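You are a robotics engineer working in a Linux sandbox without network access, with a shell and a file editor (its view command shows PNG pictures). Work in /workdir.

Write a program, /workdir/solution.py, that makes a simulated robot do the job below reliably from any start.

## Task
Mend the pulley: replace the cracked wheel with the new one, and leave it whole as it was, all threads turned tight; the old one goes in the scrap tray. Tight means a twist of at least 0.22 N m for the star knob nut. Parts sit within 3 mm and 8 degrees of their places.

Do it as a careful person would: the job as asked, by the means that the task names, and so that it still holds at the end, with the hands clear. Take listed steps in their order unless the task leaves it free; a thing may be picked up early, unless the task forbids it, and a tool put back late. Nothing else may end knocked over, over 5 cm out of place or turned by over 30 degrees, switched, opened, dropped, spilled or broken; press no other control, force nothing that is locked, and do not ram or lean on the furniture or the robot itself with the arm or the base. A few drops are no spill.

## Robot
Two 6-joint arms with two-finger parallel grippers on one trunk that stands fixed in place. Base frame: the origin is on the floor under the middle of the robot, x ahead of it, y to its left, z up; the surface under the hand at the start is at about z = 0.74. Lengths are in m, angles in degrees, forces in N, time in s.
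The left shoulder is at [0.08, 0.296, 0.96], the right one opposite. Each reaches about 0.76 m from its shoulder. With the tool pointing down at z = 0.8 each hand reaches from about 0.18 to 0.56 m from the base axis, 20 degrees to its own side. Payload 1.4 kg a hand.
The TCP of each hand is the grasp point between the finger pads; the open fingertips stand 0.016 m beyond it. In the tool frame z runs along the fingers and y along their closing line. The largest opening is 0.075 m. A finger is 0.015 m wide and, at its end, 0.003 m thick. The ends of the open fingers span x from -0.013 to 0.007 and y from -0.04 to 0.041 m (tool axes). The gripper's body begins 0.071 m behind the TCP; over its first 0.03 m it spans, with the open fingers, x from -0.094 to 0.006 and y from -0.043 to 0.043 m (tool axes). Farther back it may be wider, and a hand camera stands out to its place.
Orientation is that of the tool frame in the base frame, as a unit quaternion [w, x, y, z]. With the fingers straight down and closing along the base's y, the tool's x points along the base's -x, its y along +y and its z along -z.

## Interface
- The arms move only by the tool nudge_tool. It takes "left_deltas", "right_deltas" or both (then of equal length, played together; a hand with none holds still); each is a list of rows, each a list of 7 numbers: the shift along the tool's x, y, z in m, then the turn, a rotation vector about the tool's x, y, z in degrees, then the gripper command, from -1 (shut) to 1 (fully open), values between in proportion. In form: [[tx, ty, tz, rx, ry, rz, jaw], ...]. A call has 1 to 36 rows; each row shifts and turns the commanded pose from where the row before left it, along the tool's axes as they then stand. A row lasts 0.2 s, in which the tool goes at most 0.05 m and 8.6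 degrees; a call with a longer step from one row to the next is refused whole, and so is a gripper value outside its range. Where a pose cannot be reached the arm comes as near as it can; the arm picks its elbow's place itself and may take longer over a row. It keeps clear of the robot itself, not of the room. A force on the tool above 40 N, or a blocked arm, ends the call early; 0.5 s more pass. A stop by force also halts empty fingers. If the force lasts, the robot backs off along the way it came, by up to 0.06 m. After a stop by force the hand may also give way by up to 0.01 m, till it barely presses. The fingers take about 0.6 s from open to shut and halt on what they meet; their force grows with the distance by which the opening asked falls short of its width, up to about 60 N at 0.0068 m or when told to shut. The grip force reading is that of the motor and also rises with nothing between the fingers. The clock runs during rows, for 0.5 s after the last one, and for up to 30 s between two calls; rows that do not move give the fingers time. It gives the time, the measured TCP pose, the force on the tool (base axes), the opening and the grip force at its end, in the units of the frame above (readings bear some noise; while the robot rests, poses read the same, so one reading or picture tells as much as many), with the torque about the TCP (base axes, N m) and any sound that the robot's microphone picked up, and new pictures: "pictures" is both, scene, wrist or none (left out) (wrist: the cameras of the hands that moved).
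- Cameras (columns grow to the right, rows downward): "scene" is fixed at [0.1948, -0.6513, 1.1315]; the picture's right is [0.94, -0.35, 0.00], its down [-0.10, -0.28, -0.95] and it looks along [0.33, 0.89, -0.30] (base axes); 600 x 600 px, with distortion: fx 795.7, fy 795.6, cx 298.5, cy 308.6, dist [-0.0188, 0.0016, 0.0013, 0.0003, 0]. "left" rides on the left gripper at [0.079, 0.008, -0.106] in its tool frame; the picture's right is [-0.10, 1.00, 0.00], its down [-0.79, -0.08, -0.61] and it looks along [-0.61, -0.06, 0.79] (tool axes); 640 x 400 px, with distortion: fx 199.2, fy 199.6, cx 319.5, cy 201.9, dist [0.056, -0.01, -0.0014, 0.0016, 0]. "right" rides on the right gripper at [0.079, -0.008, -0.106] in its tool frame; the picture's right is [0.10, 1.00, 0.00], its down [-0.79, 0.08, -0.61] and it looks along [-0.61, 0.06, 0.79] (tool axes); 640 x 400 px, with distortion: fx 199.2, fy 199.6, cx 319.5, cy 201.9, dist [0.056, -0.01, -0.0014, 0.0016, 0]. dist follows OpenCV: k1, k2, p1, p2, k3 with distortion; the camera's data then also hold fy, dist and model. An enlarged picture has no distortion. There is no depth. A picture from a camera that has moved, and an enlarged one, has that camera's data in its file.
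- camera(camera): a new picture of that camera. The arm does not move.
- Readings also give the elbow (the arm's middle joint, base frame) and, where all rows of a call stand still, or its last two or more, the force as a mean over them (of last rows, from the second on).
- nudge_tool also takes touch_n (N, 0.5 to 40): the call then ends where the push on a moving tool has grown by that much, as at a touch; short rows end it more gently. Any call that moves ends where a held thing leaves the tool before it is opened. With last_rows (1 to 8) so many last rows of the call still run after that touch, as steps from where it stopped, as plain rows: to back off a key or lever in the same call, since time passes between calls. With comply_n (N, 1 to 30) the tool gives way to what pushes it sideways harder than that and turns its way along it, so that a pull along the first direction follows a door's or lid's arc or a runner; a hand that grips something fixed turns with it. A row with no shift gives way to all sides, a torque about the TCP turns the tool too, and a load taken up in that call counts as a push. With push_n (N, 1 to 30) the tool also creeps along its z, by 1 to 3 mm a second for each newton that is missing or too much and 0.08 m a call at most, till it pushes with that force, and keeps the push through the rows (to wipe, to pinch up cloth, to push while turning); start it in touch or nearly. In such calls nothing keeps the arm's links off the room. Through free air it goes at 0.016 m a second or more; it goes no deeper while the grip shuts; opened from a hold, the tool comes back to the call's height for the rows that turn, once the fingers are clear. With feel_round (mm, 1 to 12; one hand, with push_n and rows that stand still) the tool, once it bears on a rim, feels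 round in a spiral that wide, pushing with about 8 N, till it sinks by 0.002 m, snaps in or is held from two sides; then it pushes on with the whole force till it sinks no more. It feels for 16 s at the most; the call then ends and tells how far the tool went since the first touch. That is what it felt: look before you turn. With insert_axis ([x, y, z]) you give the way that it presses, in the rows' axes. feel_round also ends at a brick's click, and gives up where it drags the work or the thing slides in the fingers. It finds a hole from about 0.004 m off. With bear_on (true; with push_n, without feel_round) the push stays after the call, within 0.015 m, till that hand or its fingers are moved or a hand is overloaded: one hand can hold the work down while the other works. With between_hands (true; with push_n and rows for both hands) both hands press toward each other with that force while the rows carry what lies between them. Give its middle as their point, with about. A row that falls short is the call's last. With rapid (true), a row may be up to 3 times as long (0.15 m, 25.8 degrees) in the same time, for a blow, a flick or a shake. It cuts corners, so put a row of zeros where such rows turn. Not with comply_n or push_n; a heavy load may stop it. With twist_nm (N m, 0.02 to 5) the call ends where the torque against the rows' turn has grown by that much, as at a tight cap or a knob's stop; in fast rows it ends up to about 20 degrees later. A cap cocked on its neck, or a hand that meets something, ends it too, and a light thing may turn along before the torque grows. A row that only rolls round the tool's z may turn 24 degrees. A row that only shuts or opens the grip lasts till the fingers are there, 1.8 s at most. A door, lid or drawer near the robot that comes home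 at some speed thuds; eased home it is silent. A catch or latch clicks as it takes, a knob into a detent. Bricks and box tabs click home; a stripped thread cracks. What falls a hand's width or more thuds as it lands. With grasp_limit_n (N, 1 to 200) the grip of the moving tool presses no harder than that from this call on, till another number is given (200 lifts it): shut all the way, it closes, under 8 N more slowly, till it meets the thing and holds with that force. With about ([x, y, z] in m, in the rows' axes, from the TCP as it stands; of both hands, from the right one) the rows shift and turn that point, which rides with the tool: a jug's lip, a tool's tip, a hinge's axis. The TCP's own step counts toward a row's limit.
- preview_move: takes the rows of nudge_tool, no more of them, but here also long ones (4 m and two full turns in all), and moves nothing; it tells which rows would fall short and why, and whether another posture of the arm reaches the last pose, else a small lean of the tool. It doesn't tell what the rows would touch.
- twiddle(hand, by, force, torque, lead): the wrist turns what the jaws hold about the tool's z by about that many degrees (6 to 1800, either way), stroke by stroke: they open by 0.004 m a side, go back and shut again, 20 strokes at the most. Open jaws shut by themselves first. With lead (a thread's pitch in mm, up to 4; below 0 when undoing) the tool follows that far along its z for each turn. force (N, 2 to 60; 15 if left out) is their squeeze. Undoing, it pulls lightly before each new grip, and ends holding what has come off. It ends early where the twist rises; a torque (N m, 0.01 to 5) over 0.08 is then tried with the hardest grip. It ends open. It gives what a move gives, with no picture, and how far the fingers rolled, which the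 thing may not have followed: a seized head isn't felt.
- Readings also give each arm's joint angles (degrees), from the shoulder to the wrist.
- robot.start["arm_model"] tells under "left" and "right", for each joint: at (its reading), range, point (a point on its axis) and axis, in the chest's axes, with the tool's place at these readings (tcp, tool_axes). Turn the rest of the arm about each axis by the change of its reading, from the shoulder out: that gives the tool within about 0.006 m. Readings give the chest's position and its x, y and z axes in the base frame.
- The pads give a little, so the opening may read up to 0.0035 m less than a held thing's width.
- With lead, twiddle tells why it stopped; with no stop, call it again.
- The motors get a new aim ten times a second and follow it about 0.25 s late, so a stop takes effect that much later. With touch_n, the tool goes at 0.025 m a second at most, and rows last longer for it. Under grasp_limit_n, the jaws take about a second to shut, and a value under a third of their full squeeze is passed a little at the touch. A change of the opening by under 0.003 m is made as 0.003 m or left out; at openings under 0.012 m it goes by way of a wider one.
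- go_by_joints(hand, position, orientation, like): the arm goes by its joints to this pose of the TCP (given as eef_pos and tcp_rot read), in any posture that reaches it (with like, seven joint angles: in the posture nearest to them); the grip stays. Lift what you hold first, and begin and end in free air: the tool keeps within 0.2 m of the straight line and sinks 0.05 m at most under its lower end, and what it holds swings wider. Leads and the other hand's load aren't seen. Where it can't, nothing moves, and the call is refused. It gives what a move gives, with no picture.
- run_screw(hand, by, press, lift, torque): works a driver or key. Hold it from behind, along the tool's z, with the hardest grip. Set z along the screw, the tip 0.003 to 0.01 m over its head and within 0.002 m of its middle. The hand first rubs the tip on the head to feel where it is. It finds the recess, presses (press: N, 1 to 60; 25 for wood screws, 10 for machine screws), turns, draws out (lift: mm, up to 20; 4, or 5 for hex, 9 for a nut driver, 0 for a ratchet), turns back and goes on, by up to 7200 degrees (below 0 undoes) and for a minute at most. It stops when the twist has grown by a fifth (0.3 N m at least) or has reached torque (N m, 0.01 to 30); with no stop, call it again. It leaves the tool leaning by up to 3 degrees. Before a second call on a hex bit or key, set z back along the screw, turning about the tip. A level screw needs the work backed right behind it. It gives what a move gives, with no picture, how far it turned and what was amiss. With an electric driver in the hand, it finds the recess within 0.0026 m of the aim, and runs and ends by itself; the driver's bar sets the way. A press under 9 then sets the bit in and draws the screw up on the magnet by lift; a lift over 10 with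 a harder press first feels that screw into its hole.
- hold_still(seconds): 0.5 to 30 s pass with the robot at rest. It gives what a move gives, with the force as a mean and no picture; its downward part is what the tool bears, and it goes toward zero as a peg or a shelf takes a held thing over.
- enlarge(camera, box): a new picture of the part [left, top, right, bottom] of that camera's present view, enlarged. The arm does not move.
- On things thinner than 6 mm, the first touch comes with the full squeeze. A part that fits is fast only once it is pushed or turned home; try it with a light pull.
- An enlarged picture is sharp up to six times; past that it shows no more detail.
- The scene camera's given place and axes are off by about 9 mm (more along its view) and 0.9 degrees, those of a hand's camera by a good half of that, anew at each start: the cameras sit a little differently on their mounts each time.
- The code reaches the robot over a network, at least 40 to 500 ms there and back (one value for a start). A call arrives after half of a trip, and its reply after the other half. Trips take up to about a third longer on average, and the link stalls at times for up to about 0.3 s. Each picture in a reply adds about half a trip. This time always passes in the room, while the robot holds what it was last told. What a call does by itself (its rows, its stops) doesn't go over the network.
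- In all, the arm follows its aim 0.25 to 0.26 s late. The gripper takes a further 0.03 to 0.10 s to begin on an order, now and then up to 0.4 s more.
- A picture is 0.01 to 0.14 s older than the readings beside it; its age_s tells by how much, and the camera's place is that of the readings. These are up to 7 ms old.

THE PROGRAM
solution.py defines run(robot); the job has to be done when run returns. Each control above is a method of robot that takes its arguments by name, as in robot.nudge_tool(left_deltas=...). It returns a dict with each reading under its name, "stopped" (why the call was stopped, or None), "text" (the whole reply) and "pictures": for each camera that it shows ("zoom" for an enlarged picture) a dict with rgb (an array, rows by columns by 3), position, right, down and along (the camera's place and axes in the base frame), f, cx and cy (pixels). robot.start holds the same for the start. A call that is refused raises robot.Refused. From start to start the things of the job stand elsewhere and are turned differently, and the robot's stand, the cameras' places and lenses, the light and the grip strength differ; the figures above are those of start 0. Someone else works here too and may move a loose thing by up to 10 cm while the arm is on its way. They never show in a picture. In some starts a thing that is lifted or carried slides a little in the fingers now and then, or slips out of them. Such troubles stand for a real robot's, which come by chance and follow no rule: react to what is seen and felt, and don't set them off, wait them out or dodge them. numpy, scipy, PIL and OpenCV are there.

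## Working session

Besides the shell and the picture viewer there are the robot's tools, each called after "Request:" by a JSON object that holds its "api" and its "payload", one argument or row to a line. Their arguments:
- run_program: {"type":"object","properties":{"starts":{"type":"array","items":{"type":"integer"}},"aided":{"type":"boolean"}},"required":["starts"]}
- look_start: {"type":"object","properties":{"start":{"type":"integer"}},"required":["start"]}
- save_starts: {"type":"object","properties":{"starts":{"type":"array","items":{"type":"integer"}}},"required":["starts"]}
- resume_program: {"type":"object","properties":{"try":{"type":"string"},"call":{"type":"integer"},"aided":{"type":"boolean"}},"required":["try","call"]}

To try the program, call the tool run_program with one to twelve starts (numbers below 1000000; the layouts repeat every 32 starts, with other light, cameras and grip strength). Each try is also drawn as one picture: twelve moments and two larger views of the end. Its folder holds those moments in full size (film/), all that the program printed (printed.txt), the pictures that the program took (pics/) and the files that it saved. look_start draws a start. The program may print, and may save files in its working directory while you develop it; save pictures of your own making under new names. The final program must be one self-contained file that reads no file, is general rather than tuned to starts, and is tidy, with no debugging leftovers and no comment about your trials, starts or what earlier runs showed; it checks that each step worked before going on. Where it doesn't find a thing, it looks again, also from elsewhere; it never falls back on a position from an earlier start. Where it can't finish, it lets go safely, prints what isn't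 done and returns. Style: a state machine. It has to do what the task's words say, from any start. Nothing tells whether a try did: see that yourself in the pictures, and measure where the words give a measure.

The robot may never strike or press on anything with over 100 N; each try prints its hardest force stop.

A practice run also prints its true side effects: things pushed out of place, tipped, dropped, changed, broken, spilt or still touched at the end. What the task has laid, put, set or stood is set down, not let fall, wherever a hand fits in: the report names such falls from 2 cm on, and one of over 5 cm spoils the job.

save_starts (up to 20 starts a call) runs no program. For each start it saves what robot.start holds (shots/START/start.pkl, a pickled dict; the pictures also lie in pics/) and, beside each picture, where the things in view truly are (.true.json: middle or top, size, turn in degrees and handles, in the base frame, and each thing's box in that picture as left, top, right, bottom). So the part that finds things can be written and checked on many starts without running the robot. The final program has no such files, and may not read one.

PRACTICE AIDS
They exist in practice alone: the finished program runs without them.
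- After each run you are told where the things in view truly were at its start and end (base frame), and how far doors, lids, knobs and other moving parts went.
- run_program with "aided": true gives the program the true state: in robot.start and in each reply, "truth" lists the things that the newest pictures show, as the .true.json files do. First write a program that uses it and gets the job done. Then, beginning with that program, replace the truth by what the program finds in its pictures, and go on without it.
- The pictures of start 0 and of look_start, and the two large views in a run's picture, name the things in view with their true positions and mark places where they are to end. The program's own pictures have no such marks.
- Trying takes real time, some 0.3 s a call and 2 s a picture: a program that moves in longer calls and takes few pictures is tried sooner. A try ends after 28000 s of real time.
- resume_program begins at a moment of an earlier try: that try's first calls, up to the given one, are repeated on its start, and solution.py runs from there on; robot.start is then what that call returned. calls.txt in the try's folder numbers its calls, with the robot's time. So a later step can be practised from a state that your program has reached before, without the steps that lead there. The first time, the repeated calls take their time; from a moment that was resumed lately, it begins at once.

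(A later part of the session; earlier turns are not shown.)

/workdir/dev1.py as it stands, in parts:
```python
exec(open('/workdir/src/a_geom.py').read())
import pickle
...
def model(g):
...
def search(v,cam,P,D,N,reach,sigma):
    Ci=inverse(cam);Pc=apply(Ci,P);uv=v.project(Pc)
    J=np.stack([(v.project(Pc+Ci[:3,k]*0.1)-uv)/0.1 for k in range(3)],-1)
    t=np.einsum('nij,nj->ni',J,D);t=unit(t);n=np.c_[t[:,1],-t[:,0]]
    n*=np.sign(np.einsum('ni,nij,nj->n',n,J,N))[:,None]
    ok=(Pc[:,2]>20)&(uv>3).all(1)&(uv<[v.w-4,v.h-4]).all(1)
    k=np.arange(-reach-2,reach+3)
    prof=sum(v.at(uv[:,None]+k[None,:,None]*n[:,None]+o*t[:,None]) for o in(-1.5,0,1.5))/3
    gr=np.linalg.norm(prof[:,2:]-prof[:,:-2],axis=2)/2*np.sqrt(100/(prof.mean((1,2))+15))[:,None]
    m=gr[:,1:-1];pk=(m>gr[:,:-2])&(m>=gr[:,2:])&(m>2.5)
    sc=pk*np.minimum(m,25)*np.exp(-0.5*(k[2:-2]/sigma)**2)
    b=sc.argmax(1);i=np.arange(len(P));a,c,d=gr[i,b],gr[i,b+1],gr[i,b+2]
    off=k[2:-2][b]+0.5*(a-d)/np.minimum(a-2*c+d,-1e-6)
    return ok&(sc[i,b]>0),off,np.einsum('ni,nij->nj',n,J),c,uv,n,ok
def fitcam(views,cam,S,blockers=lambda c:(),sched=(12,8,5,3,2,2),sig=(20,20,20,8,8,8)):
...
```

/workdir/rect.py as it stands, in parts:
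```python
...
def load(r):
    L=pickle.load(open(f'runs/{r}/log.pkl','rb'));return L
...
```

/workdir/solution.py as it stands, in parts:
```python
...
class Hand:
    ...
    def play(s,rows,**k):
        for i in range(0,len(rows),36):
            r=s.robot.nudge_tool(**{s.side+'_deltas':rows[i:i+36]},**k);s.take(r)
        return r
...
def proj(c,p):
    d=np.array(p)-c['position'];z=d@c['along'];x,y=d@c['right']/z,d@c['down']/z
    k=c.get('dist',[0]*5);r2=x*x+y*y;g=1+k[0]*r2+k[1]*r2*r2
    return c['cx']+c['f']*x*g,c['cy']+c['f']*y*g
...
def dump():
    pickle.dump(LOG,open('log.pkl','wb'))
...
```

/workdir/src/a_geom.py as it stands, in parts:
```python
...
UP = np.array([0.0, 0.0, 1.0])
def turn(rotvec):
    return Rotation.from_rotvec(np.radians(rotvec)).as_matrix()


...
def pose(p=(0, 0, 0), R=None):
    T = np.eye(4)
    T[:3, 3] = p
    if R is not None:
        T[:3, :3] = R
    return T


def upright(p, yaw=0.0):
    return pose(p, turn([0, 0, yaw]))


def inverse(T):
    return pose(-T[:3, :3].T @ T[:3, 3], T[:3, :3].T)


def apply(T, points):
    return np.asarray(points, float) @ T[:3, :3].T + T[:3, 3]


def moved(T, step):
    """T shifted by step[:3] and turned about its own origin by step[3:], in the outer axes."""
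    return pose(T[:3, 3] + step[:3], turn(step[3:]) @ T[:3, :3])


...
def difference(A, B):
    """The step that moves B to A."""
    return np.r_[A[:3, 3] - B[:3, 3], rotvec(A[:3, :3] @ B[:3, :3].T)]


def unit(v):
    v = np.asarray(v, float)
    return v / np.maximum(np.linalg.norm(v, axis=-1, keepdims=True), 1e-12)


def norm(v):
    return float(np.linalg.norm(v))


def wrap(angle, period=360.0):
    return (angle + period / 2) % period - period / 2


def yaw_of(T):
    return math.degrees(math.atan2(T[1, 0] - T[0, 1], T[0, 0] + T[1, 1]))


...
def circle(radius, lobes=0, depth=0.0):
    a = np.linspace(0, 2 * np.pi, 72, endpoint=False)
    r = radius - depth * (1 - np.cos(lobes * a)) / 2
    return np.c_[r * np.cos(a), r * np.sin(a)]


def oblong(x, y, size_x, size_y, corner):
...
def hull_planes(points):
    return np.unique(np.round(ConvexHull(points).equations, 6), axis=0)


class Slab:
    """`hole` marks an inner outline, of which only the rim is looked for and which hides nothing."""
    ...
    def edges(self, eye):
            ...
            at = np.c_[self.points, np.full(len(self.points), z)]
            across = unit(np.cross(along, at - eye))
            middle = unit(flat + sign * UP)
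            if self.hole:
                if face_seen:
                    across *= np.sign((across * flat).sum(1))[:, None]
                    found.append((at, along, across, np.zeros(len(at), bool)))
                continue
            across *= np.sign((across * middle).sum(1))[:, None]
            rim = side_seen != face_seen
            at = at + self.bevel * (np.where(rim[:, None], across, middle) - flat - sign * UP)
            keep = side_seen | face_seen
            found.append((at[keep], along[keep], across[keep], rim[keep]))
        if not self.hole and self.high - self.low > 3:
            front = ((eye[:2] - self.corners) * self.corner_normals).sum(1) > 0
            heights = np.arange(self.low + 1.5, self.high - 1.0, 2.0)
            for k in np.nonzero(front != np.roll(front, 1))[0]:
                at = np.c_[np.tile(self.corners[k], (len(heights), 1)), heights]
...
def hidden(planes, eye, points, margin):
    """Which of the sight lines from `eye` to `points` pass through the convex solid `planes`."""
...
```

View /workdir/pics/m.png

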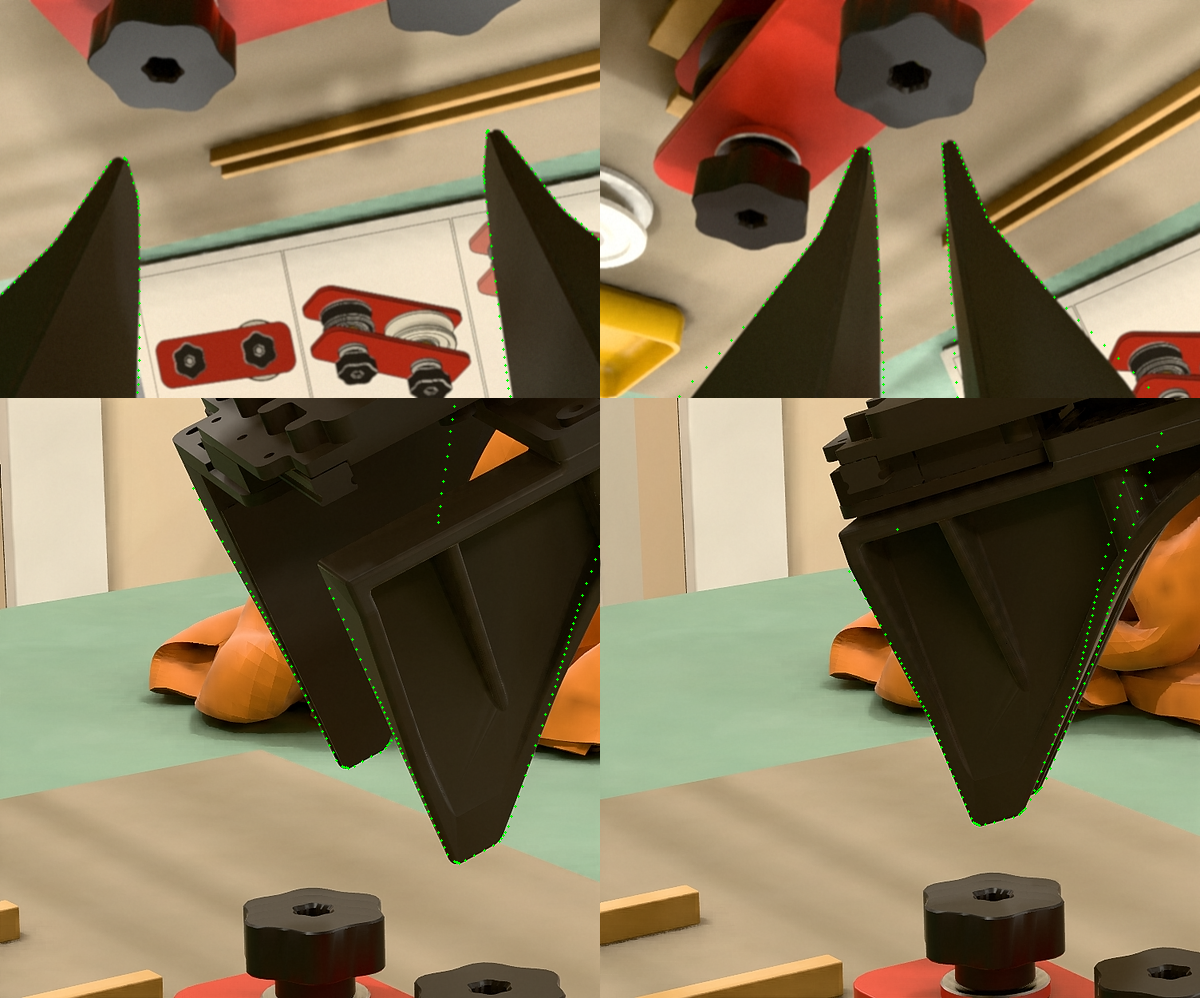

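```bash
cd /workdir
python3 - <<'E'
s=open('src/a_geom.py').read()
s=s.replace("""            across *= np.sign((across * middle).sum(1))[:, None]
""","""            across *= np.sign((across * (flat if face_seen else middle)).sum(1))[:, None]
""")
open('src/a_geom.py','w').write(s)
E
cat > src/b_model.py <<'E'


# ----------------------------------------------------------------------------------------------
# The things of the job. The board frame has its origin on the board, under the block's middle.
# ----------------------------------------------------------------------------------------------

BOARD_HEIGHT = 749.0
BOARD_X, BOARD_Y = (-115.0, 205.0), (-390.0, 390.0)
STUD_OFFSET, STUD_TOP = 36.0, 57.0
WHEEL_SEAT, SPACER_SEAT, COVER_SEAT, WASHER_SEAT, KNOB_SEAT = 9.0, 29.5, 42.0, 47.0, 51.0
RAIL_Y, RAIL_TOP = 220.0, 10.0
TRAY_FLOOR = 4.0


def batten(x, y, size_x, size_y, height, spacing=2.5):
    return Slab(oblong(x, y, size_x, size_y, 0.01), 0.0, height, "wood", spacing=spacing)


def board_slabs():
    slabs = [Slab(oblong(sum(BOARD_X) / 2, 0, BOARD_X[1] - BOARD_X[0] - 0.6, 780, 0.01), -9, 0, "board", spacing=12)]
    for sign in (1, -1):
        slabs += [batten(30.4, sign * 37.5, 10.9, 34.7, 6.6), batten(-30.4, sign * 37.5, 10.9, 34.7, 6.6),
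                  batten(0, sign * 76.4, 35.6, 10.9, 6.6), batten(135.1 + sign * 6, 0, 3.5, 179.7, 7.3, 7),
                  batten(0, RAIL_Y + sign * 40, 79.7, 7.5, 9.4, 3.5)]
    return slabs


def base_slabs():
    slabs = [Slab(oblong(0, 0, 48, 140, 12), 0, 4.8, "red", 0.3, spacing=2.5)]
    for y in (STUD_OFFSET, -STUD_OFFSET):
        slabs += [Slab(circle(6) + [0, y], 5, 41, "steel", seen=False),
                  Slab(circle(4) + [0, y], 41, 55, "steel", seen=False)]
    return slabs


def wheel_slabs(radius, colour):
    return [Slab(circle(radius), 0, 3, colour, 0.5), Slab(circle(radius - 6), 3, 17, colour, seen=False),
            Slab(circle(radius), 17, 20, colour, 0.5), Slab(circle(6.5), 19, 19, "bore", hole=True)]


def spacer_slabs():
    return [Slab(circle(11), 0, 12, "brass", 0.3, spacing=1.5), Slab(circle(6.5), 12, 12, "steel", hole=True)]


def cover_slabs():
    return [Slab(oblong(0, 0, 48, 140, 12), 0.1, 4.8, "red", 0.3)]


def washer_slabs():
    return [Slab(circle(13), 0, 4, "steel", 0.3, spacing=1.5), Slab(circle(5), 4, 4, "steel", hole=True)]


def knob_slabs():
    return [Slab(circle(10), 0, 7.9, "black", 0.3, spacing=1.5),
            Slab(circle(17.85, 6, 2.35), 7.9, 21, "black", 0.6, spacing=1.5)]


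def tray_slabs():
    return [Slab(oblong(0, 0, 110, 110, 12), 0, TRAY_FLOOR, "yellow", seen=False),
            Slab(oblong(0, 0, 110, 110, 12), 24, 25, "yellow", hole=True, spacing=4)]


class Thing:
    """A rigid thing, with its origin in the middle of its underside."""

    def __init__(self, name, slabs, width=0.0, period=0.0):
        self.name, self.slabs, self.width = name, slabs, width
        self.period = period        # the turn after which it looks the same; 0 if it is round
        self.height = max(slab.high for slab in slabs)
        self.radius = max(np.linalg.norm(slab.corners, axis=1).max() for slab in slabs)
        self.pose = None            # in the board frame; None while its place is unknown
        self.grip = None            # in the tool frame, while a hand holds it
        self.landmark = False       # whether its pose is sure enough to place a camera by it

    def solids(self):
        return [(self.pose, slab) for slab in self.slabs if slab.planes is not None and slab.colour != "board"]


# A finger's cross-sections in the tool frame: z, front x, back x, thickness.
FINGER = [(16.0, -5.9, 3.55, 2.03), (14.5, -8.6, 5.0, 2.44), (-11.8, -30.1, 4.7, 7.3),
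          (-30.0, -41.2, 4.5, 15.0), (-71.0, -80.0, 5.0, 36.0)]


def finger_rings(gap, side):
    inner = gap / 2 + 0.3
    return np.array([[[front, side * inner, z], [back, side * inner, z],
                      [back, side * (inner + thick), z], [front, side * (inner + thick), z]]
                     for z, front, back, thick in FINGER])


def hand_solids(gap):
    """The gripper as convex solids in the tool frame."""
    solids = [hull_planes([[x, y, z] for x in (-94, 12) for y in (-75, 75) for z in (-64, -200)])]
    for side in (1, -1):
        rings = finger_rings(gap, side)
        solids += [hull_planes(np.vstack(rings[a:b])) for a, b in ((0, 3), (2, 4), (3, 5))]
    return solids


def finger_outline(gap, eye):
    """Points on the outline of both fingers' lower parts as seen from `eye`, all in the tool frame."""
    found, solids = [], []
    for side in (1, -1):
        rings = finger_rings(gap, side)
        for a, b, count in zip(rings, rings[1:], (3, 16, 8)):
            middle = (a.mean(0) + b.mean(0)) / 2
            solids.append(hull_planes(np.vstack([a, b])))
            normals = unit(np.cross(np.roll(a, -1, 0) - a, b - a))
            normals *= np.sign(((a - middle) * normals).sum(1))[:, None]
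            front = ((eye - a) * normals).sum(1) > 0
            lines = [(a[k], b[k], count) for k in range(4) if front[k] != front[k - 1]]
            if a[0, 2] == FINGER[0][0]:
                lines += [(a[k], a[(k + 1) % 4], 5) for k in range(4) if front[k]]
            for p, q, n in lines:
                at = p + (q - p) * ((np.arange(n) + 0.5) / n)[:, None]
                out = unit(np.cross(q - p, at - eye))
                out *= np.sign(((at - middle) * out).sum(1))[:, None]
                found.append((at, np.tile(unit(q - p), (n, 1)), out))
    at, along, out = (np.concatenate(part) for part in zip(*found))
    free = ~np.any([hidden(planes, eye, at + 0.7 * out, 0.0) for planes in solids], axis=0)
    return at[free], along[free], out[free]
E
cat > src/c_vision.py <<'E'


# ----------------------------------------------------------------------------------------------
# Vision: shapes are fitted to the edges in pictures
# ----------------------------------------------------------------------------------------------

# How log(red, green, blue) differs between the inside of an edge and its outside.
CONTRAST = {"red": (1, -1, 0), "board": (1, -1, 0), "wood": (0.4, 1, -0.9), "black": (-1, 0, 0), "white": (0, 0, 1),
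            "olive": (0, 1, -1), "yellow": (0, 1, -1), "brass": (0, 0, 0), "steel": (0, 0, 0),
            "bore": (-0.3, -0.3, -0.3), "crease": (0.3, 0.3, 0.3)}


class View:
    def __init__(self, picture):
        self.rgb = picture["rgb"]
        self.size = np.array(self.rgb.shape[1::-1])
        self.focal = np.array([picture["f"], picture.get("fy", picture["f"])], float)
        self.centre = np.array([picture["cx"], picture["cy"]], float)
        self.distortion = np.array(picture.get("dist", np.zeros(5)), float)
        axes = np.c_[picture["right"], picture["down"], picture["along"]]
        self.told = pose(np.array(picture["position"]) * 1000, Rotation.from_matrix(axes).as_matrix())
        self.image = cv2.GaussianBlur(self.rgb.astype(np.float32), (0, 0), 0.7)

    def project(self, points):
        x, y = np.moveaxis(points[..., :2] / np.maximum(points[..., 2:], 1.0), -1, 0)
        k1, k2, p1, p2 = self.distortion[:4]
        r2 = np.minimum(x * x + y * y, 4.5)
        gain = 1 + k1 * r2 + k2 * r2 * r2
        return np.stack([x * gain + 2 * p1 * x * y + p2 * (r2 + 2 * x * x),
                         y * gain + p1 * (r2 + 2 * y * y) + 2 * p2 * x * y], -1) * self.focal + self.centre

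    def rays(self, pixels):
        rays = np.c_[(pixels - self.centre) / self.focal, np.ones(len(pixels))] * 100
        for _ in range(6):
            rays[:, :2] += 80 * (pixels - self.project(rays)) / self.focal
        return unit(rays)

    def shows(self, points, pixels):
        return (points[..., 2] > 25) & (pixels > 3).all(-1) & (pixels < self.size - 4).all(-1)

    def colours(self, pixels, image=None):
        pixels = np.clip(pixels, -1e4, 1e4).astype(np.float32)
        return cv2.remap(self.image if image is None else image, pixels[..., 0], pixels[..., 1], cv2.INTER_LINEAR,
                         borderMode=cv2.BORDER_REPLICATE)


class Edges:
    """Model edge points: places, directions, outward ways and the colour contrast expected across them."""

    def __init__(self, at, along, out, contrast):
        self.at, self.along, self.out, self.contrast = at, along, out, contrast


def unhidden(points, eye, solids, own=None):
    """Which points `eye` can see past the solids, given as (pose, planes, margin, slab)."""
    free = np.ones(len(points), bool)
    for T, planes, margin, slab in solids:
        if slab is own and own is not None or not free.any():
            continue
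        back = inverse(T)
        free[free] = ~hidden(planes, apply(back, eye), apply(back, points[free]), margin)
    return free


def visible_edges(placed, eye, solids):
    """The edges of the (pose, slab) pairs in `placed` that `eye` can see."""
    found = [(np.zeros((0, 3)),) * 4]
    for T, slab in placed:
        if not slab.seen:
            continue
        at, along, out, rim = slab.edges(apply(inverse(T), eye))
        keep = at[:, 2] > {"wood": 1.2, "board": -1.0}.get(slab.colour, -np.inf)
        at, along, out = apply(T, at), along @ T[:3, :3].T, out @ T[:3, :3].T
        keep[keep] = unhidden(at[keep], eye, solids, slab)
        crease = CONTRAST["crease" if slab.colour in ("wood", "board", "red", "white") else "steel"]
        contrast = np.where((rim | slab.hole)[:, None], CONTRAST[slab.colour], crease)
        found.append((at[keep], along[keep], out[keep], contrast[keep]))
    return Edges(*(np.concatenate(part) for part in zip(*found)))


def edge_candidates(view, camera, edges, origin, spread):
    """For each edge point the likeliest picture edges across it.

    Gives how each point's pixel offset grows as the model moves about `origin`, the candidates' offsets and
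    scores, the offsets' prior spread and the precision that can be had; None if the search would be too wide.
    """
    back = inverse(camera)
    local = apply(back, edges.at)
    pixels = view.project(local)
    inside = view.shows(local, pixels)
    if inside.sum() < 4:
        return None
    local, pixels = local[inside], pixels[inside]
    slopes = np.stack([(view.project(local + 0.1 * back[:3, k]) - pixels) / 0.1 for k in range(3)], -1)
    tangent = unit(np.einsum("nij,nj->ni", slopes, edges.along[inside]))
    normal = np.c_[tangent[:, 1], -tangent[:, 0]]
    normal *= np.where(np.einsum("ni,nij,nj->n", normal, slopes, edges.out[inside]) < 0, -1, 1)[:, None]
    pull = np.einsum("ni,nij->nj", normal, slopes)
    rows = np.c_[pull, np.radians(np.cross(edges.at[inside] - origin, pull))]
    doubt = np.sqrt(np.einsum("ni,ij,nj->n", rows, spread, rows))
    precision = np.hypot(0.45, 0.15 * np.linalg.norm(pull, axis=1))
    reach = int(np.percentile(2.5 * doubt + 3 * precision, 90)) + 2
    if reach > 45 and view.focal[0] > 300 and not view.distortion.any():
        return None
    steps = np.arange(-min(reach, 45) - 2, min(reach, 45) + 3)
    line = pixels[:, None] + steps[None, :, None] * normal[:, None]
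    profile = sum(view.colours(line + side * tangent[:, None]) for side in (-1.5, 0.0, 1.5)) / 3
    change = np.linalg.norm(profile[:, 2:] - profile[:, :-2], axis=2) / 2
    before, here, after = change[:, :-2], change[:, 1:-1], change[:, 2:]
    strength = here * np.sqrt(100 / (profile[:, 2:-2].mean(2) + 15))
    logs = np.log(profile + 10)
    agree = np.einsum("nlc,nc->nl", logs[:, :-4] - logs[:, 4:], edges.contrast[inside])
    scores = (here > before) & (here >= after) & (strength > 2.5)
    scores = scores * np.minimum(strength / 9, 1) * np.clip(0.75 + 12 * agree, 0.08, 1)
    offsets = steps[2:-2] + 0.5 * (before - after) / np.minimum(before - 2 * here + after, -1e-6)
    likely = scores * np.exp(-0.25 * steps[2:-2] ** 2 / (doubt ** 2 + 4 * precision ** 2)[:, None])
    best = np.argsort(-likely, axis=1)[:, :4]
    return rows, np.take_along_axis(offsets, best, 1), np.take_along_axis(scores, best, 1), doubt, precision


class Fit:
    """A fitted pose, its covariance, the share of edge points that were met, and their number."""

    def __init__(self, T, spread, support, count):
        self.pose, self.spread, self.support, self.count = T, spread, support, count


def fit_pose(shots, prior, spread, sign=1, rounds=3):
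    """Fit one pose to pictures. `shots(T)` lists (view, camera pose, edges) if the pose is T.

    `sign` is 1 where the edges move with the pose and -1 where the camera does.
    """
    T, search, weight = prior, spread, np.linalg.inv(spread)
    result = Fit(prior, spread, 0.0, 0)
    for done in range(rounds):
        found = [edge_candidates(view, camera, edges, T[:3, 3], search) for view, camera, edges in shots(T)]
        found = [part for part in found if part is not None]
        if not found:
            return result
        rows, offsets, scores, doubt, precision = (np.concatenate(part) for part in zip(*found))
        rows = sign * rows
        pulled = difference(prior, T)

        def settle(step, blurs):
            for blur in blurs:
                width = np.hypot(precision, blur * doubt)
                miss = offsets - (rows @ step)[:, None]
                odds = scores * np.exp(-0.5 * (miss / width[:, None]) ** 2)
                share = odds / (odds.sum(1, keepdims=True) + 0.15) / (6 * width[:, None] ** 2)
                normal = rows.T @ (rows * share.sum(1)[:, None]) + weight
                step = np.linalg.solve(normal, rows.T @ (share * offsets).sum(1) + weight @ pulled)
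            merit = np.log(odds.sum(1) + 0.15).sum() / 6 - 0.5 * (step - pulled) @ weight @ (step - pulled)
            return merit, step, normal

        starts = [np.zeros(6)]
        if done == 0 and np.median(doubt / precision) > 2:
            values, ways = np.linalg.eigh(search)
            starts += list(np.random.default_rng(0).normal(size=(24, 6)) * np.sqrt(np.abs(values)) @ ways.T)
        _, step, normal = max((settle(start, (0.7, 0.5, 0.35, 0.25, 0.18, 0.12, 0.06, 0.0, 0.0)) for start in starts),
                              key=lambda outcome: outcome[0])
        near = np.abs(offsets - (rows @ step)[:, None]) < 2 * precision[:, None]
        T = moved(T, step)
        result = Fit(T, np.linalg.inv(normal), float(((scores * near).max(1) > 0.25).mean()), len(rows))
        search = 0.08 * search + 2 * result.spread
    return result


def spread_of(shift, rise, tilt, spin):
    return np.diag(np.square([shift, shift, rise, tilt, tilt, spin]))


def fit_fingers(shots, nominal):
    """The tool's pose in its camera's frame, from (view, opening) pairs that show the bare fingers."""
    start, best = nominal, None
    for view, gap in shots:
        def one(T, view=view, gap=gap):
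            return [(view, np.eye(4), finger_edges(T, gap))]
        trial = fit_pose(one, nominal, spread_of(5, 5, 0.5, 0.5), rounds=4)
        if best is None or trial.support > best:
            start, best = trial.pose, trial.support
    prior = pose(start[:3, 3], nominal[:3, :3])
    return fit_pose(lambda T: [(view, np.eye(4), finger_edges(T, gap)) for view, gap in shots],
                    prior, spread_of(2, 2, 0.4, 0.4), rounds=4)


def finger_edges(T, gap):
    at, along, out = finger_outline(gap, inverse(T)[:3, 3])
    return Edges(apply(T, at), along @ T[:3, :3].T, out @ T[:3, :3].T, np.tile(CONTRAST["black"], (len(at), 1)))


def red_patches(view, camera, height):
    """Middles and headings of red patches that have about the block's size if they lie at `height`."""
    red = view.image[..., 0] - view.image[..., 1:].max(2) > 0.33 * (view.image[..., 0] + 15)
    count, labels = cv2.connectedComponents(cv2.morphologyEx(red.astype(np.uint8), cv2.MORPH_CLOSE, np.ones((5, 5))))
    patches = []
    for label in range(1, count):
        rows, columns = np.nonzero(labels == label)
        if len(rows) < 150:
            continue
        rays = view.rays(np.c_[columns, rows].astype(float)) @ camera[:3, :3].T
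        if rays[:, 2].max() > -0.15:
            continue
        points = camera[:2, 3] + rays[:, :2] * ((height - camera[2, 3]) / rays[:, 2:])
        middle, sides, angle = cv2.minAreaRect(points.astype(np.float32))
        if 110 < max(sides) < 220 and 40 < min(sides) < 120:
            patches.append((norm(middle - camera[:2, 3]), np.array(middle), wrap(angle + 90 * (sides[0] > sides[1]), 180)))
    return [patch[1:] for patch in sorted(patches, key=lambda patch: patch[0])]
E
cat > src/d_arm.py <<'E'


# ----------------------------------------------------------------------------------------------
# An arm: its kinematics, where its tool truly is, and its moves
# ----------------------------------------------------------------------------------------------

FINGERS_DOWN = np.diag([-1.0, 1.0, -1.0])
FULL_OPENING = 75.0
SLACK = 0.13            # the play of a joint either way, in degrees


def attitude(heading, tilt):
    """The tool's axes with the pads upright and the fingers tilted forward, toward `heading`."""
    return turn([0, 0, heading]) @ turn([0, -tilt, 0]) @ FINGERS_DOWN


def heading_of(tool):
    return math.degrees(math.atan2(-tool[0, 1], tool[1, 1]))


def tilt_of(tool):
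    return math.degrees(math.atan2(-tool[2, 0], -tool[2, 2]))


class Chain:
    """The kinematics of one arm in the base frame."""

    JOINTS = [0, 1, 3, 4, 5, 6]

    def __init__(self, model, chest):
        self.rest = np.array(model["at"], float)[self.JOINTS]
        self.limits = np.array(model["range"], float)[self.JOINTS]
        self.points = apply(chest, np.array(model["point"])[self.JOINTS] * 1000)
        self.axes = unit(np.array(model["axis"])[self.JOINTS]) @ chest[:3, :3].T
        self.tool = chest @ pose(np.array(model["tcp"]) * 1000,
                                 Rotation.from_matrix(np.array(model["tool_axes"]).T).as_matrix())

    def forward(self, angles):
        """The tool's pose, its Jacobian, and the joints' places."""
        T, points, axes = np.eye(4), [], []
        for point, axis, R in zip(self.points, self.axes, turn(self.axes * (angles - self.rest)[:, None])):
            points.append(apply(T, point))
            axes.append(T[:3, :3] @ axis)
            T = T @ pose(point - R @ point, R)
        tool, points, axes = T @ self.tool, np.array(points), np.array(axes)
        return tool, np.r_[np.radians(np.cross(axes, tool[:3, 3] - points)).T, axes.T], points

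    def solve(self, tool):
        """Joint angles for a tool pose with the elbow up, or None."""
        away = tool[:3, 3] - self.points[0]
        swing = math.degrees(math.atan2(away[1], away[0]))
        angles = np.array([swing * self.axes[0, 2], 40, 80, 35, 90, 0])
        angles[5] = wrap(heading_of(tool) - swing) * -self.axes[0, 2]
        scale = np.array([1, 1, 1, 4, 4, 4.0])
        for _ in range(25):
            here, jacobian, _ = self.forward(angles)
            miss, jacobian = difference(tool, here) * scale, jacobian * scale[:, None]
            if norm(miss) < 0.2:
                return angles
            step = np.linalg.solve(jacobian.T @ jacobian + 0.02 * np.eye(6), jacobian.T @ miss)
            angles = np.clip(angles + step * min(1.0, 25 / np.abs(step).max()), *self.limits.T)
        return None

    def ease(self, tool):
        """How many degrees the pose leaves to the joints' ends and to a stretched elbow; below 0 out of reach."""
        angles = self.solve(tool)
        if angles is None:
            return -1.0
        return float(min((angles - self.limits[:, 0]).min(), (self.limits[:, 1] - angles).min(), (angles[2] - 25) / 2))


class Arm:
    """Moves one arm by true poses in the board frame.

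    The readings miss the true pose by joint offsets, sag and play. A Kalman filter learns these from the
    hand's camera; its last six states hold what the others leave unexplained around the present posture.
    """

    DOUBTS = ([0.5, 0.5, 0.5, 2.5, 2.5, 2.5] + [1.5] * 3 + [25, 25, 6] + [0.7] * 3 + [0.6] * 3
              + [0.06, 0.1, 0.8, 0.8] + [0.04] * 6 + [0.7] * 3 + [0.15] * 3)

    def __init__(self, robot, side):
        start = robot.start
        self.robot, self.side = robot, side
        self.chain = Chain(start["arm_model"][side],
                           pose(np.array(start["chest position"]) * 1000, np.array(start["chest axes"], float).T))
        self.board = np.eye(4)          # the board frame in the base frame, as first found
        self.play = np.zeros(6)
        self.reading = self.angles = None
        self.forget()
        self.take(start)
        self.aim = self.reading.copy()
        self.jaw = FULL_OPENING
        self.mount = inverse(View(start["pictures"][side]).told) @ self.reading      # the tool seen from its camera
        self.load = None
        self.fresh = None               # the picture that came with the last move

    def forget(self):
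        self.state = np.zeros(len(self.DOUBTS))
        self.state[-12] = -SLACK
        self.covariance = np.diag(np.square(self.DOUBTS))

    def take(self, reply):
        w, x, y, z = reply[self.side + "_tcp_rot"]
        reading = pose(np.array(reply[self.side + "_eef_pos"]) * 1000, Rotation.from_quat([x, y, z, w]).as_matrix())
        angles = np.array(reply[self.side + "_joint angles"], float)[Chain.JOINTS]
        if self.reading is not None:
            step = difference(reading, self.reading)
            change = angles - self.angles
            if np.abs(change).max() < 3:
                change = np.linalg.lstsq(self.chain.forward(angles)[1], step, rcond=1e-3)[0]
            self.play = np.clip(self.play + change / SLACK, -1, 1)
            self.unsettle(min(1.0, 0.12 + norm(step[:3]) / 120 + norm(step[3:]) / 50))
        self.reading, self.angles = reading, angles
        self.gap = reply[self.side + "_finger_gap"] * 1000
        self.force = np.array(reply[self.side + "_ft_force"], float)
        self.torque = np.array(reply[self.side + "_ft_torque"], float)
        self.reply = reply

    def unsettle(self, share):
        """Forget this share of what is known about the local error."""
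        keep = math.sqrt(max(0.0, 1 - share))
        self.state[-6:] *= keep
        self.covariance[-6:] *= keep
        self.covariance[:, -6:] *= keep
        self.covariance[-6:, -6:] += np.diag(np.square(self.DOUBTS[-6:])) * share * max(1.0, share) * 2

    def causes(self, angles):
        """How each state of the filter moves the tool at these joint angles."""
        tool, jacobian, joints = self.chain.forward(angles)
        masses = [(1, 14, joints[1:3].mean(0)), (2, 10, joints[2:4].mean(0)), (3, 8, joints[4]),
                  (4, 10, joints[5] + 40 * tool[:3, 2])]
        moments = [sum(np.cross(at - joints[k], -weight * UP) @ jacobian[3:, k]
                       for first, weight, at in masses if first >= k) / 1000 for k in range(1, 5)]
        moments = np.array(moments) - [12, 6.3, 0.9, 0]
        return np.c_[jacobian, np.r_[np.zeros((3, 3)), jacobian[3:, 3:]], np.eye(6)[:, :3],
                     np.kron(np.eye(2), tool[:3, :3]), jacobian[:, 1:5] * moments, jacobian * self.play, np.eye(6)]

    @property
    def tool(self):
        return inverse(self.board) @ moved(self.reading, self.causes(self.angles) @ self.state)

    @property
    def camera(self):
        return self.tool @ inverse(self.mount)

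    def spread(self):
        causes, axes = self.causes(self.angles), np.kron(np.eye(2), self.board[:3, :3].T)
        return axes @ causes @ self.covariance @ causes.T @ axes.T

    def learn(self, fit):
        """Take in a tool pose that was fitted to pictures with this filter's prediction as its prior."""
        causes = np.kron(np.eye(2), self.board[:3, :3].T) @ self.causes(self.angles)
        before = causes @ self.covariance @ causes.T
        gain = self.covariance @ causes.T @ np.linalg.inv(before)
        self.state = self.state + gain @ difference(fit.pose, self.tool)
        self.covariance = self.covariance - gain @ (before - fit.spread) @ gain.T

    def as_read(self, tool):
        """What the readings will say when the tool truly has this pose."""
        true = self.board @ tool
        angles = self.chain.solve(moved(true, -self.causes(self.angles) @ self.state))
        return moved(true, -self.causes(self.angles if angles is None else angles) @ self.state)

    def ease(self, tool):
        return self.chain.ease(moved(self.board @ tool, -self.causes(self.angles) @ self.state))

    def rows_to(self, aim, stride=20.0, swing=6.0, least=1):
        """Rows that take the aim straight to a new one."""
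        step = difference(aim, self.aim)
        count = max(least, math.ceil(norm(step[:3]) / stride), math.ceil(norm(step[3:]) / swing))
        rows = []
        for _ in range(count):
            back = self.aim[:3, :3].T
            rows.append([*(back @ step[:3] / count / 1000).tolist(), *(back @ step[3:] / count).tolist(),
                         float(np.clip(2 * self.jaw / FULL_OPENING - 1, -1, 1))])
            self.aim = moved(self.aim, step / count)
        return rows

    def run(self, rows, picture=False, **options):
        """Play rows. Gives why they were stopped, or None."""
        self.fresh = None
        for first in range(0, len(rows), 36):
            shot = picture and first + 36 >= len(rows)
            reply = self.robot.nudge_tool(**{self.side + "_deltas": rows[first:first + 36]},
                                          pictures="wrist" if shot else "none", **options)
            self.take(reply)
            self.fresh = reply.get("pictures", {}).get(self.side)
            if reply["stopped"]:
                self.aim = self.reading.copy()
                break
        if self.load is not None:
            self.load.pose = self.tool @ self.load.grip
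        return reply["stopped"]

    def travel(self, *tools, stride=20.0, swing=6.0, **options):
        """Go through true poses in free air."""
        self.aim = moved(self.aim, 0.4 * difference(self.reading, self.aim))
        return self.run([row for tool in tools for row in self.rows_to(self.as_read(tool), stride, swing)], **options)

    def shift(self, step, stride=8.0, swing=4.0, least=1, **options):
        """Move the aim by a step given in the board's axes."""
        step = np.kron(np.eye(2), self.board[:3, :3]) @ step
        return self.run(self.rows_to(moved(self.aim, step), stride, swing, least), **options)

    def set_jaw(self, opening, **options):
        self.jaw = float(np.clip(opening, 0, FULL_OPENING))
        return self.shift(np.zeros(6), least=2, **options)

    def snapshot(self):
        picture = self.fresh or self.robot.camera(camera=self.side)["pictures"][self.side]
        self.fresh = None
        return View(picture)

    def enlarged(self, view, point, times):
        """An enlarged view about a point given in the camera's frame."""
        half = view.size / times / 2
        middle = np.clip(view.project(np.asarray(point, float)), half, view.size - half)
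        box = [int(v) for v in np.r_[middle - half, middle + half]]
        return View(self.robot.enlarge(camera=self.side, box=box)["pictures"]["zoom"])
E
cat > src/e_bench.py <<'E'


# ----------------------------------------------------------------------------------------------
# The bench: what lies where, kept up to date by looking
# ----------------------------------------------------------------------------------------------

class Trouble(Exception):
    """A step did not work."""


RESTING = spread_of(1.5, 0.15, 0.2, 2.0)


class Bench:
    def __init__(self, robot):
        self.robot = robot
        self.left, self.right = Arm(robot, "left"), Arm(robot, "right")
        self.board = Thing("board", board_slabs())
        self.base = Thing("base", base_slabs(), period=180)
        self.old_wheel = Thing("cracked wheel", wheel_slabs(29, "olive"), 58)
        self.new_wheel = Thing("new wheel", wheel_slabs(29, "white"), 58)
        self.small_wheel = Thing("small wheel", wheel_slabs(23, "black"), 46)
        self.cover = Thing("cover", cover_slabs(), 48, period=180)
        self.tray = Thing("scrap tray", tray_slabs(), period=90)
        self.spacers = [Thing("spacer %d" % k, spacer_slabs(), 22) for k in (1, 2)]
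        self.washers = [Thing("washer %d" % k, washer_slabs(), 26) for k in (1, 2)]
        self.knobs = [Thing("knob %d" % k, knob_slabs(), 33, period=60) for k in (1, 2)]
        self.things = [self.board, self.base, self.old_wheel, self.new_wheel, self.small_wheel, self.cover, self.tray,
                       *self.spacers, *self.washers, *self.knobs]
        self.views = []

    def on_stud(self, index, height, yaw=0.0):
        """The pose at a height on stud 0, which bears the large wheel, or stud 1."""
        return self.base.pose @ upright((0, STUD_OFFSET * (1 - 2 * index), height), yaw)

    def assume_whole(self, yaw=0.0):
        self.board.pose, self.base.pose = np.eye(4), upright((0, 0, 0), yaw)
        self.cover.pose = self.base.pose @ pose((0, 0, COVER_SEAT))
        for k, wheel in enumerate((self.old_wheel, self.small_wheel)):
            wheel.pose = self.on_stud(k, WHEEL_SEAT)
            self.spacers[k].pose = self.on_stud(k, SPACER_SEAT)
            self.washers[k].pose = self.on_stud(k, WASHER_SEAT)
            self.knobs[k].pose = self.on_stud(k, KNOB_SEAT)
        self.board.landmark = self.base.landmark = self.cover.landmark = True

    def solids(self, arm, tool, skip=None):
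        """All that can hide something from the camera of `arm` with its tool at `tool`."""
        solids = [(tool, planes, 1.2, None) for planes in hand_solids(arm.gap)]
        for thing in self.things:
            if thing.pose is not None and thing is not skip:
                T = tool @ thing.grip if thing is arm.load else thing.pose
                solids += [(T, slab.planes, 0.5 if thing.landmark else 1.2, slab) for _, slab in thing.solids()]
        return solids

    def look(self, arm, at=None, times=2.5):
        """Take pictures, enlarged about the point `at` if given, and place the hand by the landmarks in them."""
        self.views = [arm.snapshot()]
        if at is not None:
            self.views.append(arm.enlarged(self.views[0], apply(inverse(arm.camera), at), times))
        fit = self.fit_hand(arm)
        if fit.support < 0.55 and fit.count > 60:
            arm.unsettle(3.0)
            fit = self.fit_hand(arm)
        if fit.support >= 0.5:
            arm.learn(fit)
        if arm.load is not None:
            arm.load.pose = arm.tool @ arm.load.grip
        return fit

    def fit_hand(self, arm):
        placed = [(thing.pose, slab) for thing in self.things if thing.landmark for slab in thing.slabs]

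        def shots(tool):
            camera = tool @ inverse(arm.mount)
            edges = visible_edges(placed, camera[:3, 3], self.solids(arm, tool))
            return [(view, camera, edges) for view in self.views]
        spread = arm.spread()
        return fit_pose(shots, arm.tool, spread, sign=-1, rounds=2 if np.trace(spread) < 8 else 4)

    def fit_thing(self, arm, thing, spread=RESTING, prior=None):
        """Fit a thing to the pictures of the last look."""
        camera, others = arm.camera, self.solids(arm, arm.tool, skip=thing)
        if not thing.period:
            spread = spread.copy()
            spread[5, 5] = 1e-4

        def shots(T):
            own = [(T, slab.planes, 0.3, slab) for slab in thing.slabs if slab.planes is not None]
            edges = visible_edges([(T, slab) for slab in thing.slabs], camera[:3, 3], own + others)
            return [(view, camera, edges) for view in self.views]
        return fit_pose(shots, thing.pose if prior is None else prior, spread)

    def calibrate(self, arm):
        """Find where the fingers are in the hand's camera."""
        shots = []
        for opening in (16.0, FULL_OPENING):
            arm.set_jaw(opening, picture=True)
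            view = arm.snapshot()
            shots += [(view, arm.gap), (arm.enlarged(view, arm.mount[:3, 3], 3.5), arm.gap)]
        fit = fit_fingers(shots, arm.mount)
        if fit.support < 0.7:
            return False
        arm.mount = fit.pose
        return True

    def find_block(self, arm):
        """Set up the board frame from one picture of the hand's camera."""
        arm.board = np.eye(4)
        arm.forget()
        self.views = [arm.snapshot()]
        best = None
        for middle, yaw in red_patches(self.views[0], arm.camera, BOARD_HEIGHT + 30)[:2]:
            for heading in {0.0, round(yaw / 15) * 15.0}:
                arm.board = upright((*middle, BOARD_HEIGHT), heading)
                fit = self.first_fit(arm, middle)
                if best is None or fit.support > best[0].support:
                    best = fit, arm.board
        if best is None or best[0].support < 0.6:
            return False
        arm.board = best[1]
        arm.learn(best[0])
        return True

    def first_fit(self, arm, middle):
        """Fit the hand's pose, given that the block is seen within a few millimetres of where it is expected."""
        tool, spread = arm.tool, arm.spread()
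        lever = np.c_[np.eye(3), np.radians(np.cross(np.eye(3), [0, 0, 30] - tool[:3, 3])).T]
        sight = unit([0, 0, 30] - arm.camera[:3, 3])
        seen = lever.T @ (np.eye(3) - np.outer(sight, sight)) @ lever / 6.0 ** 2
        narrowed = np.linalg.inv(np.linalg.inv(spread) + seen)
        placed = [(thing.pose, slab) for thing in self.things if thing.landmark for slab in thing.slabs]

        def shots(T):
            camera = T @ inverse(arm.mount)
            return [(self.views[0], camera, visible_edges(placed, camera[:3, 3], self.solids(arm, T)))]
        return fit_pose(shots, tool, narrowed, sign=-1, rounds=5)
E
cat > src/y_debug.py <<'E'


import pickle, time
np.set_printoptions(precision=2, suppress=True, linewidth=170)
_LOG = open('log.txt', 'w')
_N = [0]
def log(*a):
    print(*a, file=_LOG); _LOG.flush()
def overlay(b, arm, name, things=None, k=1):
    cam = arm.camera; ims = []
    things = [t for t in (things or b.things) if t.pose is not None]
    for v in b.views:
        im = cv2.resize(v.rgb, None, fx=k, fy=k, interpolation=cv2.INTER_CUBIC)[:, :, ::-1].copy()
        for t in things:
            e = visible_edges([(t.pose, s) for s in t.slabs], cam[:3, 3], b.solids(arm, arm.tool))
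            for u in v.project(apply(inverse(cam), e.at)):
                if abs(u).max() < 5000: im[int(np.clip((u[1]+.5)*k, 0, len(im)-1)), int(np.clip((u[0]+.5)*k, 0, im.shape[1]-1))] = (0, 255, 0) if t.landmark else (255, 255, 0)
        ims.append(cv2.copyMakeBorder(im, 0, 400*k-len(im), 0, 640*k-im.shape[1], 0))
    _N[0] += 1
    cv2.imwrite('o%03d_%s.png' % (_N[0], name), np.hstack(ims))
def save_state(b, name='state.pkl'):
    r = b.robot; b.robot = b.left.robot = b.right.robot = None
    rep = b.left.reply, b.right.reply
    b.left.reply = b.right.reply = None
    import copy
    def plain(o):
        return {k: v for k, v in o.__dict__.items() if k not in ('slabs', 'chain', 'load', 'robot', 'reply', 'fresh')}
    d = dict(things=[plain(t) for t in b.things], arms=[dict(plain(a), load=a.load and a.load.name) for a in (b.left, b.right)],
             chains=[a.chain.__dict__ for a in (b.left, b.right)], views=[{k: v for k, v in w.__dict__.items() if k != 'image'} for w in b.views])
    pickle.dump(d, open(name, 'wb'))
    b.robot = b.left.robot = b.right.robot = r
    b.left.reply, b.right.reply = rep
def load_state(robot, path):
    d = pickle.load(open(path, 'rb'))
    start = pickle.load(open('/workdir/shots/0/start.pkl', 'rb'))
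    class Fake: pass
    f = Fake(); f.start = start
    b = (Job if 'Job' in globals() else Bench)(f); b.robot = robot
    for t, s in zip(b.things, d['things']):
        for k in ('pose', 'grip', 'landmark'): setattr(t, k, s[k])
    for a, s, c in zip((b.left, b.right), d['arms'], d['chains']):
        a.__dict__.update(s); a.robot = robot; a.chain.__dict__.update(c)
        a.load = next((t for t in b.things if t.name == s['load']), None)
    b.views = []
    for w in d['views']:
        v = View.__new__(View); v.__dict__.update(w); v.image = cv2.GaussianBlur(v.rgb.astype(np.float32), (0, 0), 0.7); b.views.append(v)
    return b
E
cat > build.sh <<'E'
#!/bin/sh
# build.sh EXP : dev build with experiment file
cd /workdir; cat src/[a-h]_*.py src/y_debug.py $1 > solution.py; python3 -m py_compile solution.py
E
chmod +x build.sh
cat > exp.py <<'E'
def run(robot):
    b=Bench(robot);L=b.left
    b.right.travel(pose((200,-380,960),attitude(0,0)))
    L.travel(pose((330,200,930),attitude(-10,5)))
    log('cal',b.calibrate(L),difference(L.mount,inverse(View(robot.start['pictures']['left']).told)@Arm(robot,'left').reading))
    b.assume_whole()
    t=time.time();ok=b.find_block(L);log('found',ok,L.board[:3,3],yaw_of(L.board),time.time()-t)
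    overlay(b,L,'first')
    if not ok: return
    for p,h,t in [((-60,0,170),-15,15),((-20,0,130),-15,22),((0,36,115),25,22),((0,36,115),-55,22),((0,0,120),-90,22),((0,200,100),-90,22),((-75,120,60),-10,22),((-80,-100,100),-30,25),((-10,36,110),-15,25)]:
        L.travel(pose(p,attitude(h,t)),picture=True)
        before=L.tool;t0=time.time()
        f=b.look(L,(0,0,30));log(p,h,'sup %.2f n %d'%(f.support,f.count),'innov',difference(L.tool,before),'sd',np.sqrt(np.diag(f.spread)),'%.1fs'%(time.time()-t0))
        for k in b.knobs[:1]:
            f=b.fit_thing(L,k);log('     knob %.2f %d'%(f.support,f.count),difference(f.pose,k.pose))
    log(L.state)
    overlay(b,L,'last');save_state(b)
E
./build.sh exp.py
```

```text
(no output)
```

Request:
{"api": "run_program", "payload": {
  "starts": [3,11]
}}

```text
start 3: the program ran to its end; ended at 46 s after 25 calls; force stops 0; side effects: none; picture: runs/008_start3/film.png
truly, at the start (base frame, m): small black wheel middle [0.505, 0.034, 0.768], turned -90.0 degrees; new wheel middle [0.485, -0.095, 0.759], turned -90.0 degrees; pulley block cover middle [0.505, 0.07, 0.793], turned -90.0 degrees; thick washer middle [0.505, 0.106, 0.798], turned -90.0 degrees; thick washer middle [0.505, 0.034, 0.798], turned -90.0 degrees; star knob nut middle [0.505, 0.106, 0.81], turned -90.0 degrees; star knob nut middle [0.505, 0.034, 0.81], turned -90.0 degrees; cracked wheel middle [0.505, 0.106, 0.768], turned -90.0 degrees; scrap top [0.515, -0.22, 0.753], turned -90.0 degrees; pulley block base middle [0.505, 0.07, 0.778], turned -90.0 degrees; scrap tray middle [0.515, -0.22, 0.761], turned -90.0 degrees; pulley project board middle [0.55, 0.07, 0.749], turned -90.0 degrees
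truly, at the end (base frame, m): small black wheel middle [0.505, 0.034, 0.768], turned -90.0 degrees; new wheel middle [0.485, -0.095, 0.759], turned -90.0 degrees; pulley block cover middle [0.505, 0.07, 0.793], turned -90.0 degrees; thick washer middle [0.505, 0.106, 0.798], turned -90.0 degrees; thick washer middle [0.505, 0.034, 0.798], turned -90.0 degrees; star knob nut middle [0.505, 0.106, 0.81], turned -90.0 degrees; star knob nut middle [0.505, 0.034, 0.81], turned -90.0 degrees; cracked wheel middle [0.505, 0.106, 0.768], turned -90.0 degrees; scrap top [0.515, -0.22, 0.753], turned -90.0 degrees; pulley block base middle [0.505, 0.07, 0.778], turned -90.0 degrees; pulley project board middle [0.55, 0.07, 0.749], turned -90.0 degrees; scrap tray middle [0.515, -0.22, 0.761], turned -90.0 degrees; pulley block leaflet middle [0.846, 0.038, 0.873], turned -90.0 degrees

start 11: the program ran to its end; ended at 10 s after 7 calls; force stops 0; side effects: none; picture: runs/008_start11/film.png
truly, at the start (base frame, m): small black wheel middle [0.555, 0.184, 0.768], turned -90.0 degrees; new wheel middle [0.535, 0.055, 0.759], turned -90.0 degrees; pulley block cover middle [0.555, 0.22, 0.793], turned -90.0 degrees; thick washer middle [0.555, 0.256, 0.798], turned -90.0 degrees; thick washer middle [0.555, 0.184, 0.798], turned -90.0 degrees; star knob nut middle [0.555, 0.256, 0.81], turned -90.0 degrees; star knob nut middle [0.555, 0.184, 0.81], turned -90.0 degrees; cracked wheel middle [0.555, 0.256, 0.768], turned -90.0 degrees; scrap top [0.565, -0.07, 0.753], turned -90.0 degrees; pulley block base middle [0.555, 0.22, 0.778], turned -90.0 degrees; scrap tray middle [0.565, -0.07, 0.761], turned -90.0 degrees; pulley project board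 middle [0.6, 0.22, 0.749], turned -90.0 degrees
truly, at the end (base frame, m): small black wheel middle [0.555, 0.184, 0.768], turned -90.0 degrees; new wheel middle [0.535, 0.055, 0.759], turned -90.0 degrees; pulley block cover middle [0.555, 0.22, 0.793], turned -90.0 degrees; thick washer middle [0.555, 0.256, 0.798], turned -90.0 degrees; brass spacer middle [0.555, 0.184, 0.784], turned -90.0 degrees; thick washer middle [0.555, 0.184, 0.798], turned -90.0 degrees; star knob nut middle [0.555, 0.256, 0.81], turned -90.0 degrees; star knob nut middle [0.555, 0.184, 0.81], turned -90.0 degrees; cracked wheel middle [0.555, 0.256, 0.768], turned -90.0 degrees; scrap top [0.565, -0.07, 0.753], turned -90.0 degrees; pulley block base middle [0.555, 0.22, 0.778], turned -90.0 degrees; pulley project board middle [0.6, 0.22, 0.749], turned -90.0 degrees; scrap tray middle [0.565, -0.07, 0.761], turned -90.0 degrees
```

```bash
cd /workdir; cat runs/008_*/log.txt | cut -c1-170; ls runs/008_start3
```

```text
cal True [-2.63 -0.74  6.82 -0.24 -0.05 -0.14]
found False [1260.47  484.38  749.  ] -89.99999999999999 1.0637340545654297
cal True [-3.71 -4.17 10.24 -0.02 -0.4  -0.13]
found True [519.24  85.75 749.  ] 0.0 1.5335216522216797
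(-60, 0, 170) -15 sup 0.83 n 1258 innov [ 0.41  1.27 -1.88  0.5   0.39 -0.01] sd [0.11 0.15 0.15 0.04 0.04 0.04] 1.3s
     knob 0.84 282 [-0.06  0.13  0.01  0.01  0.1   0.05]
(-20, 0, 130) -15 sup 0.87 n 1178 innov [ 0.19 -0.53 -0.26 -0.    0.02 -0.04] sd [0.08 0.11 0.11 0.04 0.04 0.03] 1.5s
     knob 0.80 278 [-0.13  0.1   0.02  0.04  0.08  0.14]
(0, 36, 115) 25 sup 0.87 n 1158 innov [-0.16 -1.42  0.54  0.14 -0.09 -0.14] sd [0.07 0.1  0.09 0.04 0.04 0.03] 1.2s
     knob 0.91 238 [ 0.11  0.   -0.06 -0.02  0.1  -0.05]
(0, 36, 115) -55 sup 0.80 n 1124 innov [ 1.13  0.93 -0.33  0.06 -0.02  0.05] sd [0.07 0.1  0.15 0.06 0.04 0.03] 1.5s
     knob 0.79 276 [-0.1   0.21 -0.03  0.03  0.04 -0.06]
(0, 0, 120) -90 sup 0.68 n 739 innov [0.64 1.33 0.33 0.04 0.   0.22] sd [0.14 0.14 0.17 0.09 0.06 0.06] 1.2s
     knob 0.55 238 [-0.3   0.15 -0.02 -0.02  0.01 -0.7 ]
(0, 200, 100) -90 sup 0.93 n 954 innov [ 1.16 -2.48  0.93 -0.41  0.09  0.08] sd [0.17 0.11 0.2  0.06 0.05 0.04] 1.4s
     knob 0.71 280 [ 0.07 -0.21 -0.04 -0.01 -0.02 -0.37]
(-75, 120, 60) -10 sup 0.88 n 998 innov [ 0.18 -0.07 -0.43 -0.22  0.1  -0.17] sd [0.13 0.13 0.11 0.03 0.04 0.05] 1.2s
     knob 1.00 34 [ 0.27 -0.04  0.01  0.   -0.   -0.19]
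(-80, -100, 100) -30 sup 0.90 n 1057 innov [ 0.69  0.41 -1.62  0.53 -0.17 -0.07] sd [0.13 0.16 0.14 0.05 0.03 0.05] 1.3s
     knob 0.71 272 [ 0.15  0.08 -0.05 -0.07  0.01 -0.05]
(-10, 36, 110) -15 sup 0.88 n 1250 innov [-0.1   0.16 -0.33  0.01  0.1  -0.14] sd [0.07 0.08 0.09 0.03 0.03 0.04] 1.7s
     knob 0.81 248 [ 0.02  0.01 -0.06 -0.04  0.05  0.62]
[-0.11 -0.09  0.03  2.98  0.41 -2.75 -0.46  0.34 -0.43 24.78 12.75 -1.98  0.65  0.16 -0.13  0.04 -0.5   0.07  0.03  0.03  0.46  0.54 -0.15  0.   -0.01 -0.   -0.01 -0.01
 -0.04  0.13 -0.23  0.    0.07 -0.12]
calls.txt
film
film.png
log.txt
o001_first.png
o002_last.png
pics
printed.txt
solution.py
state.pkl
```

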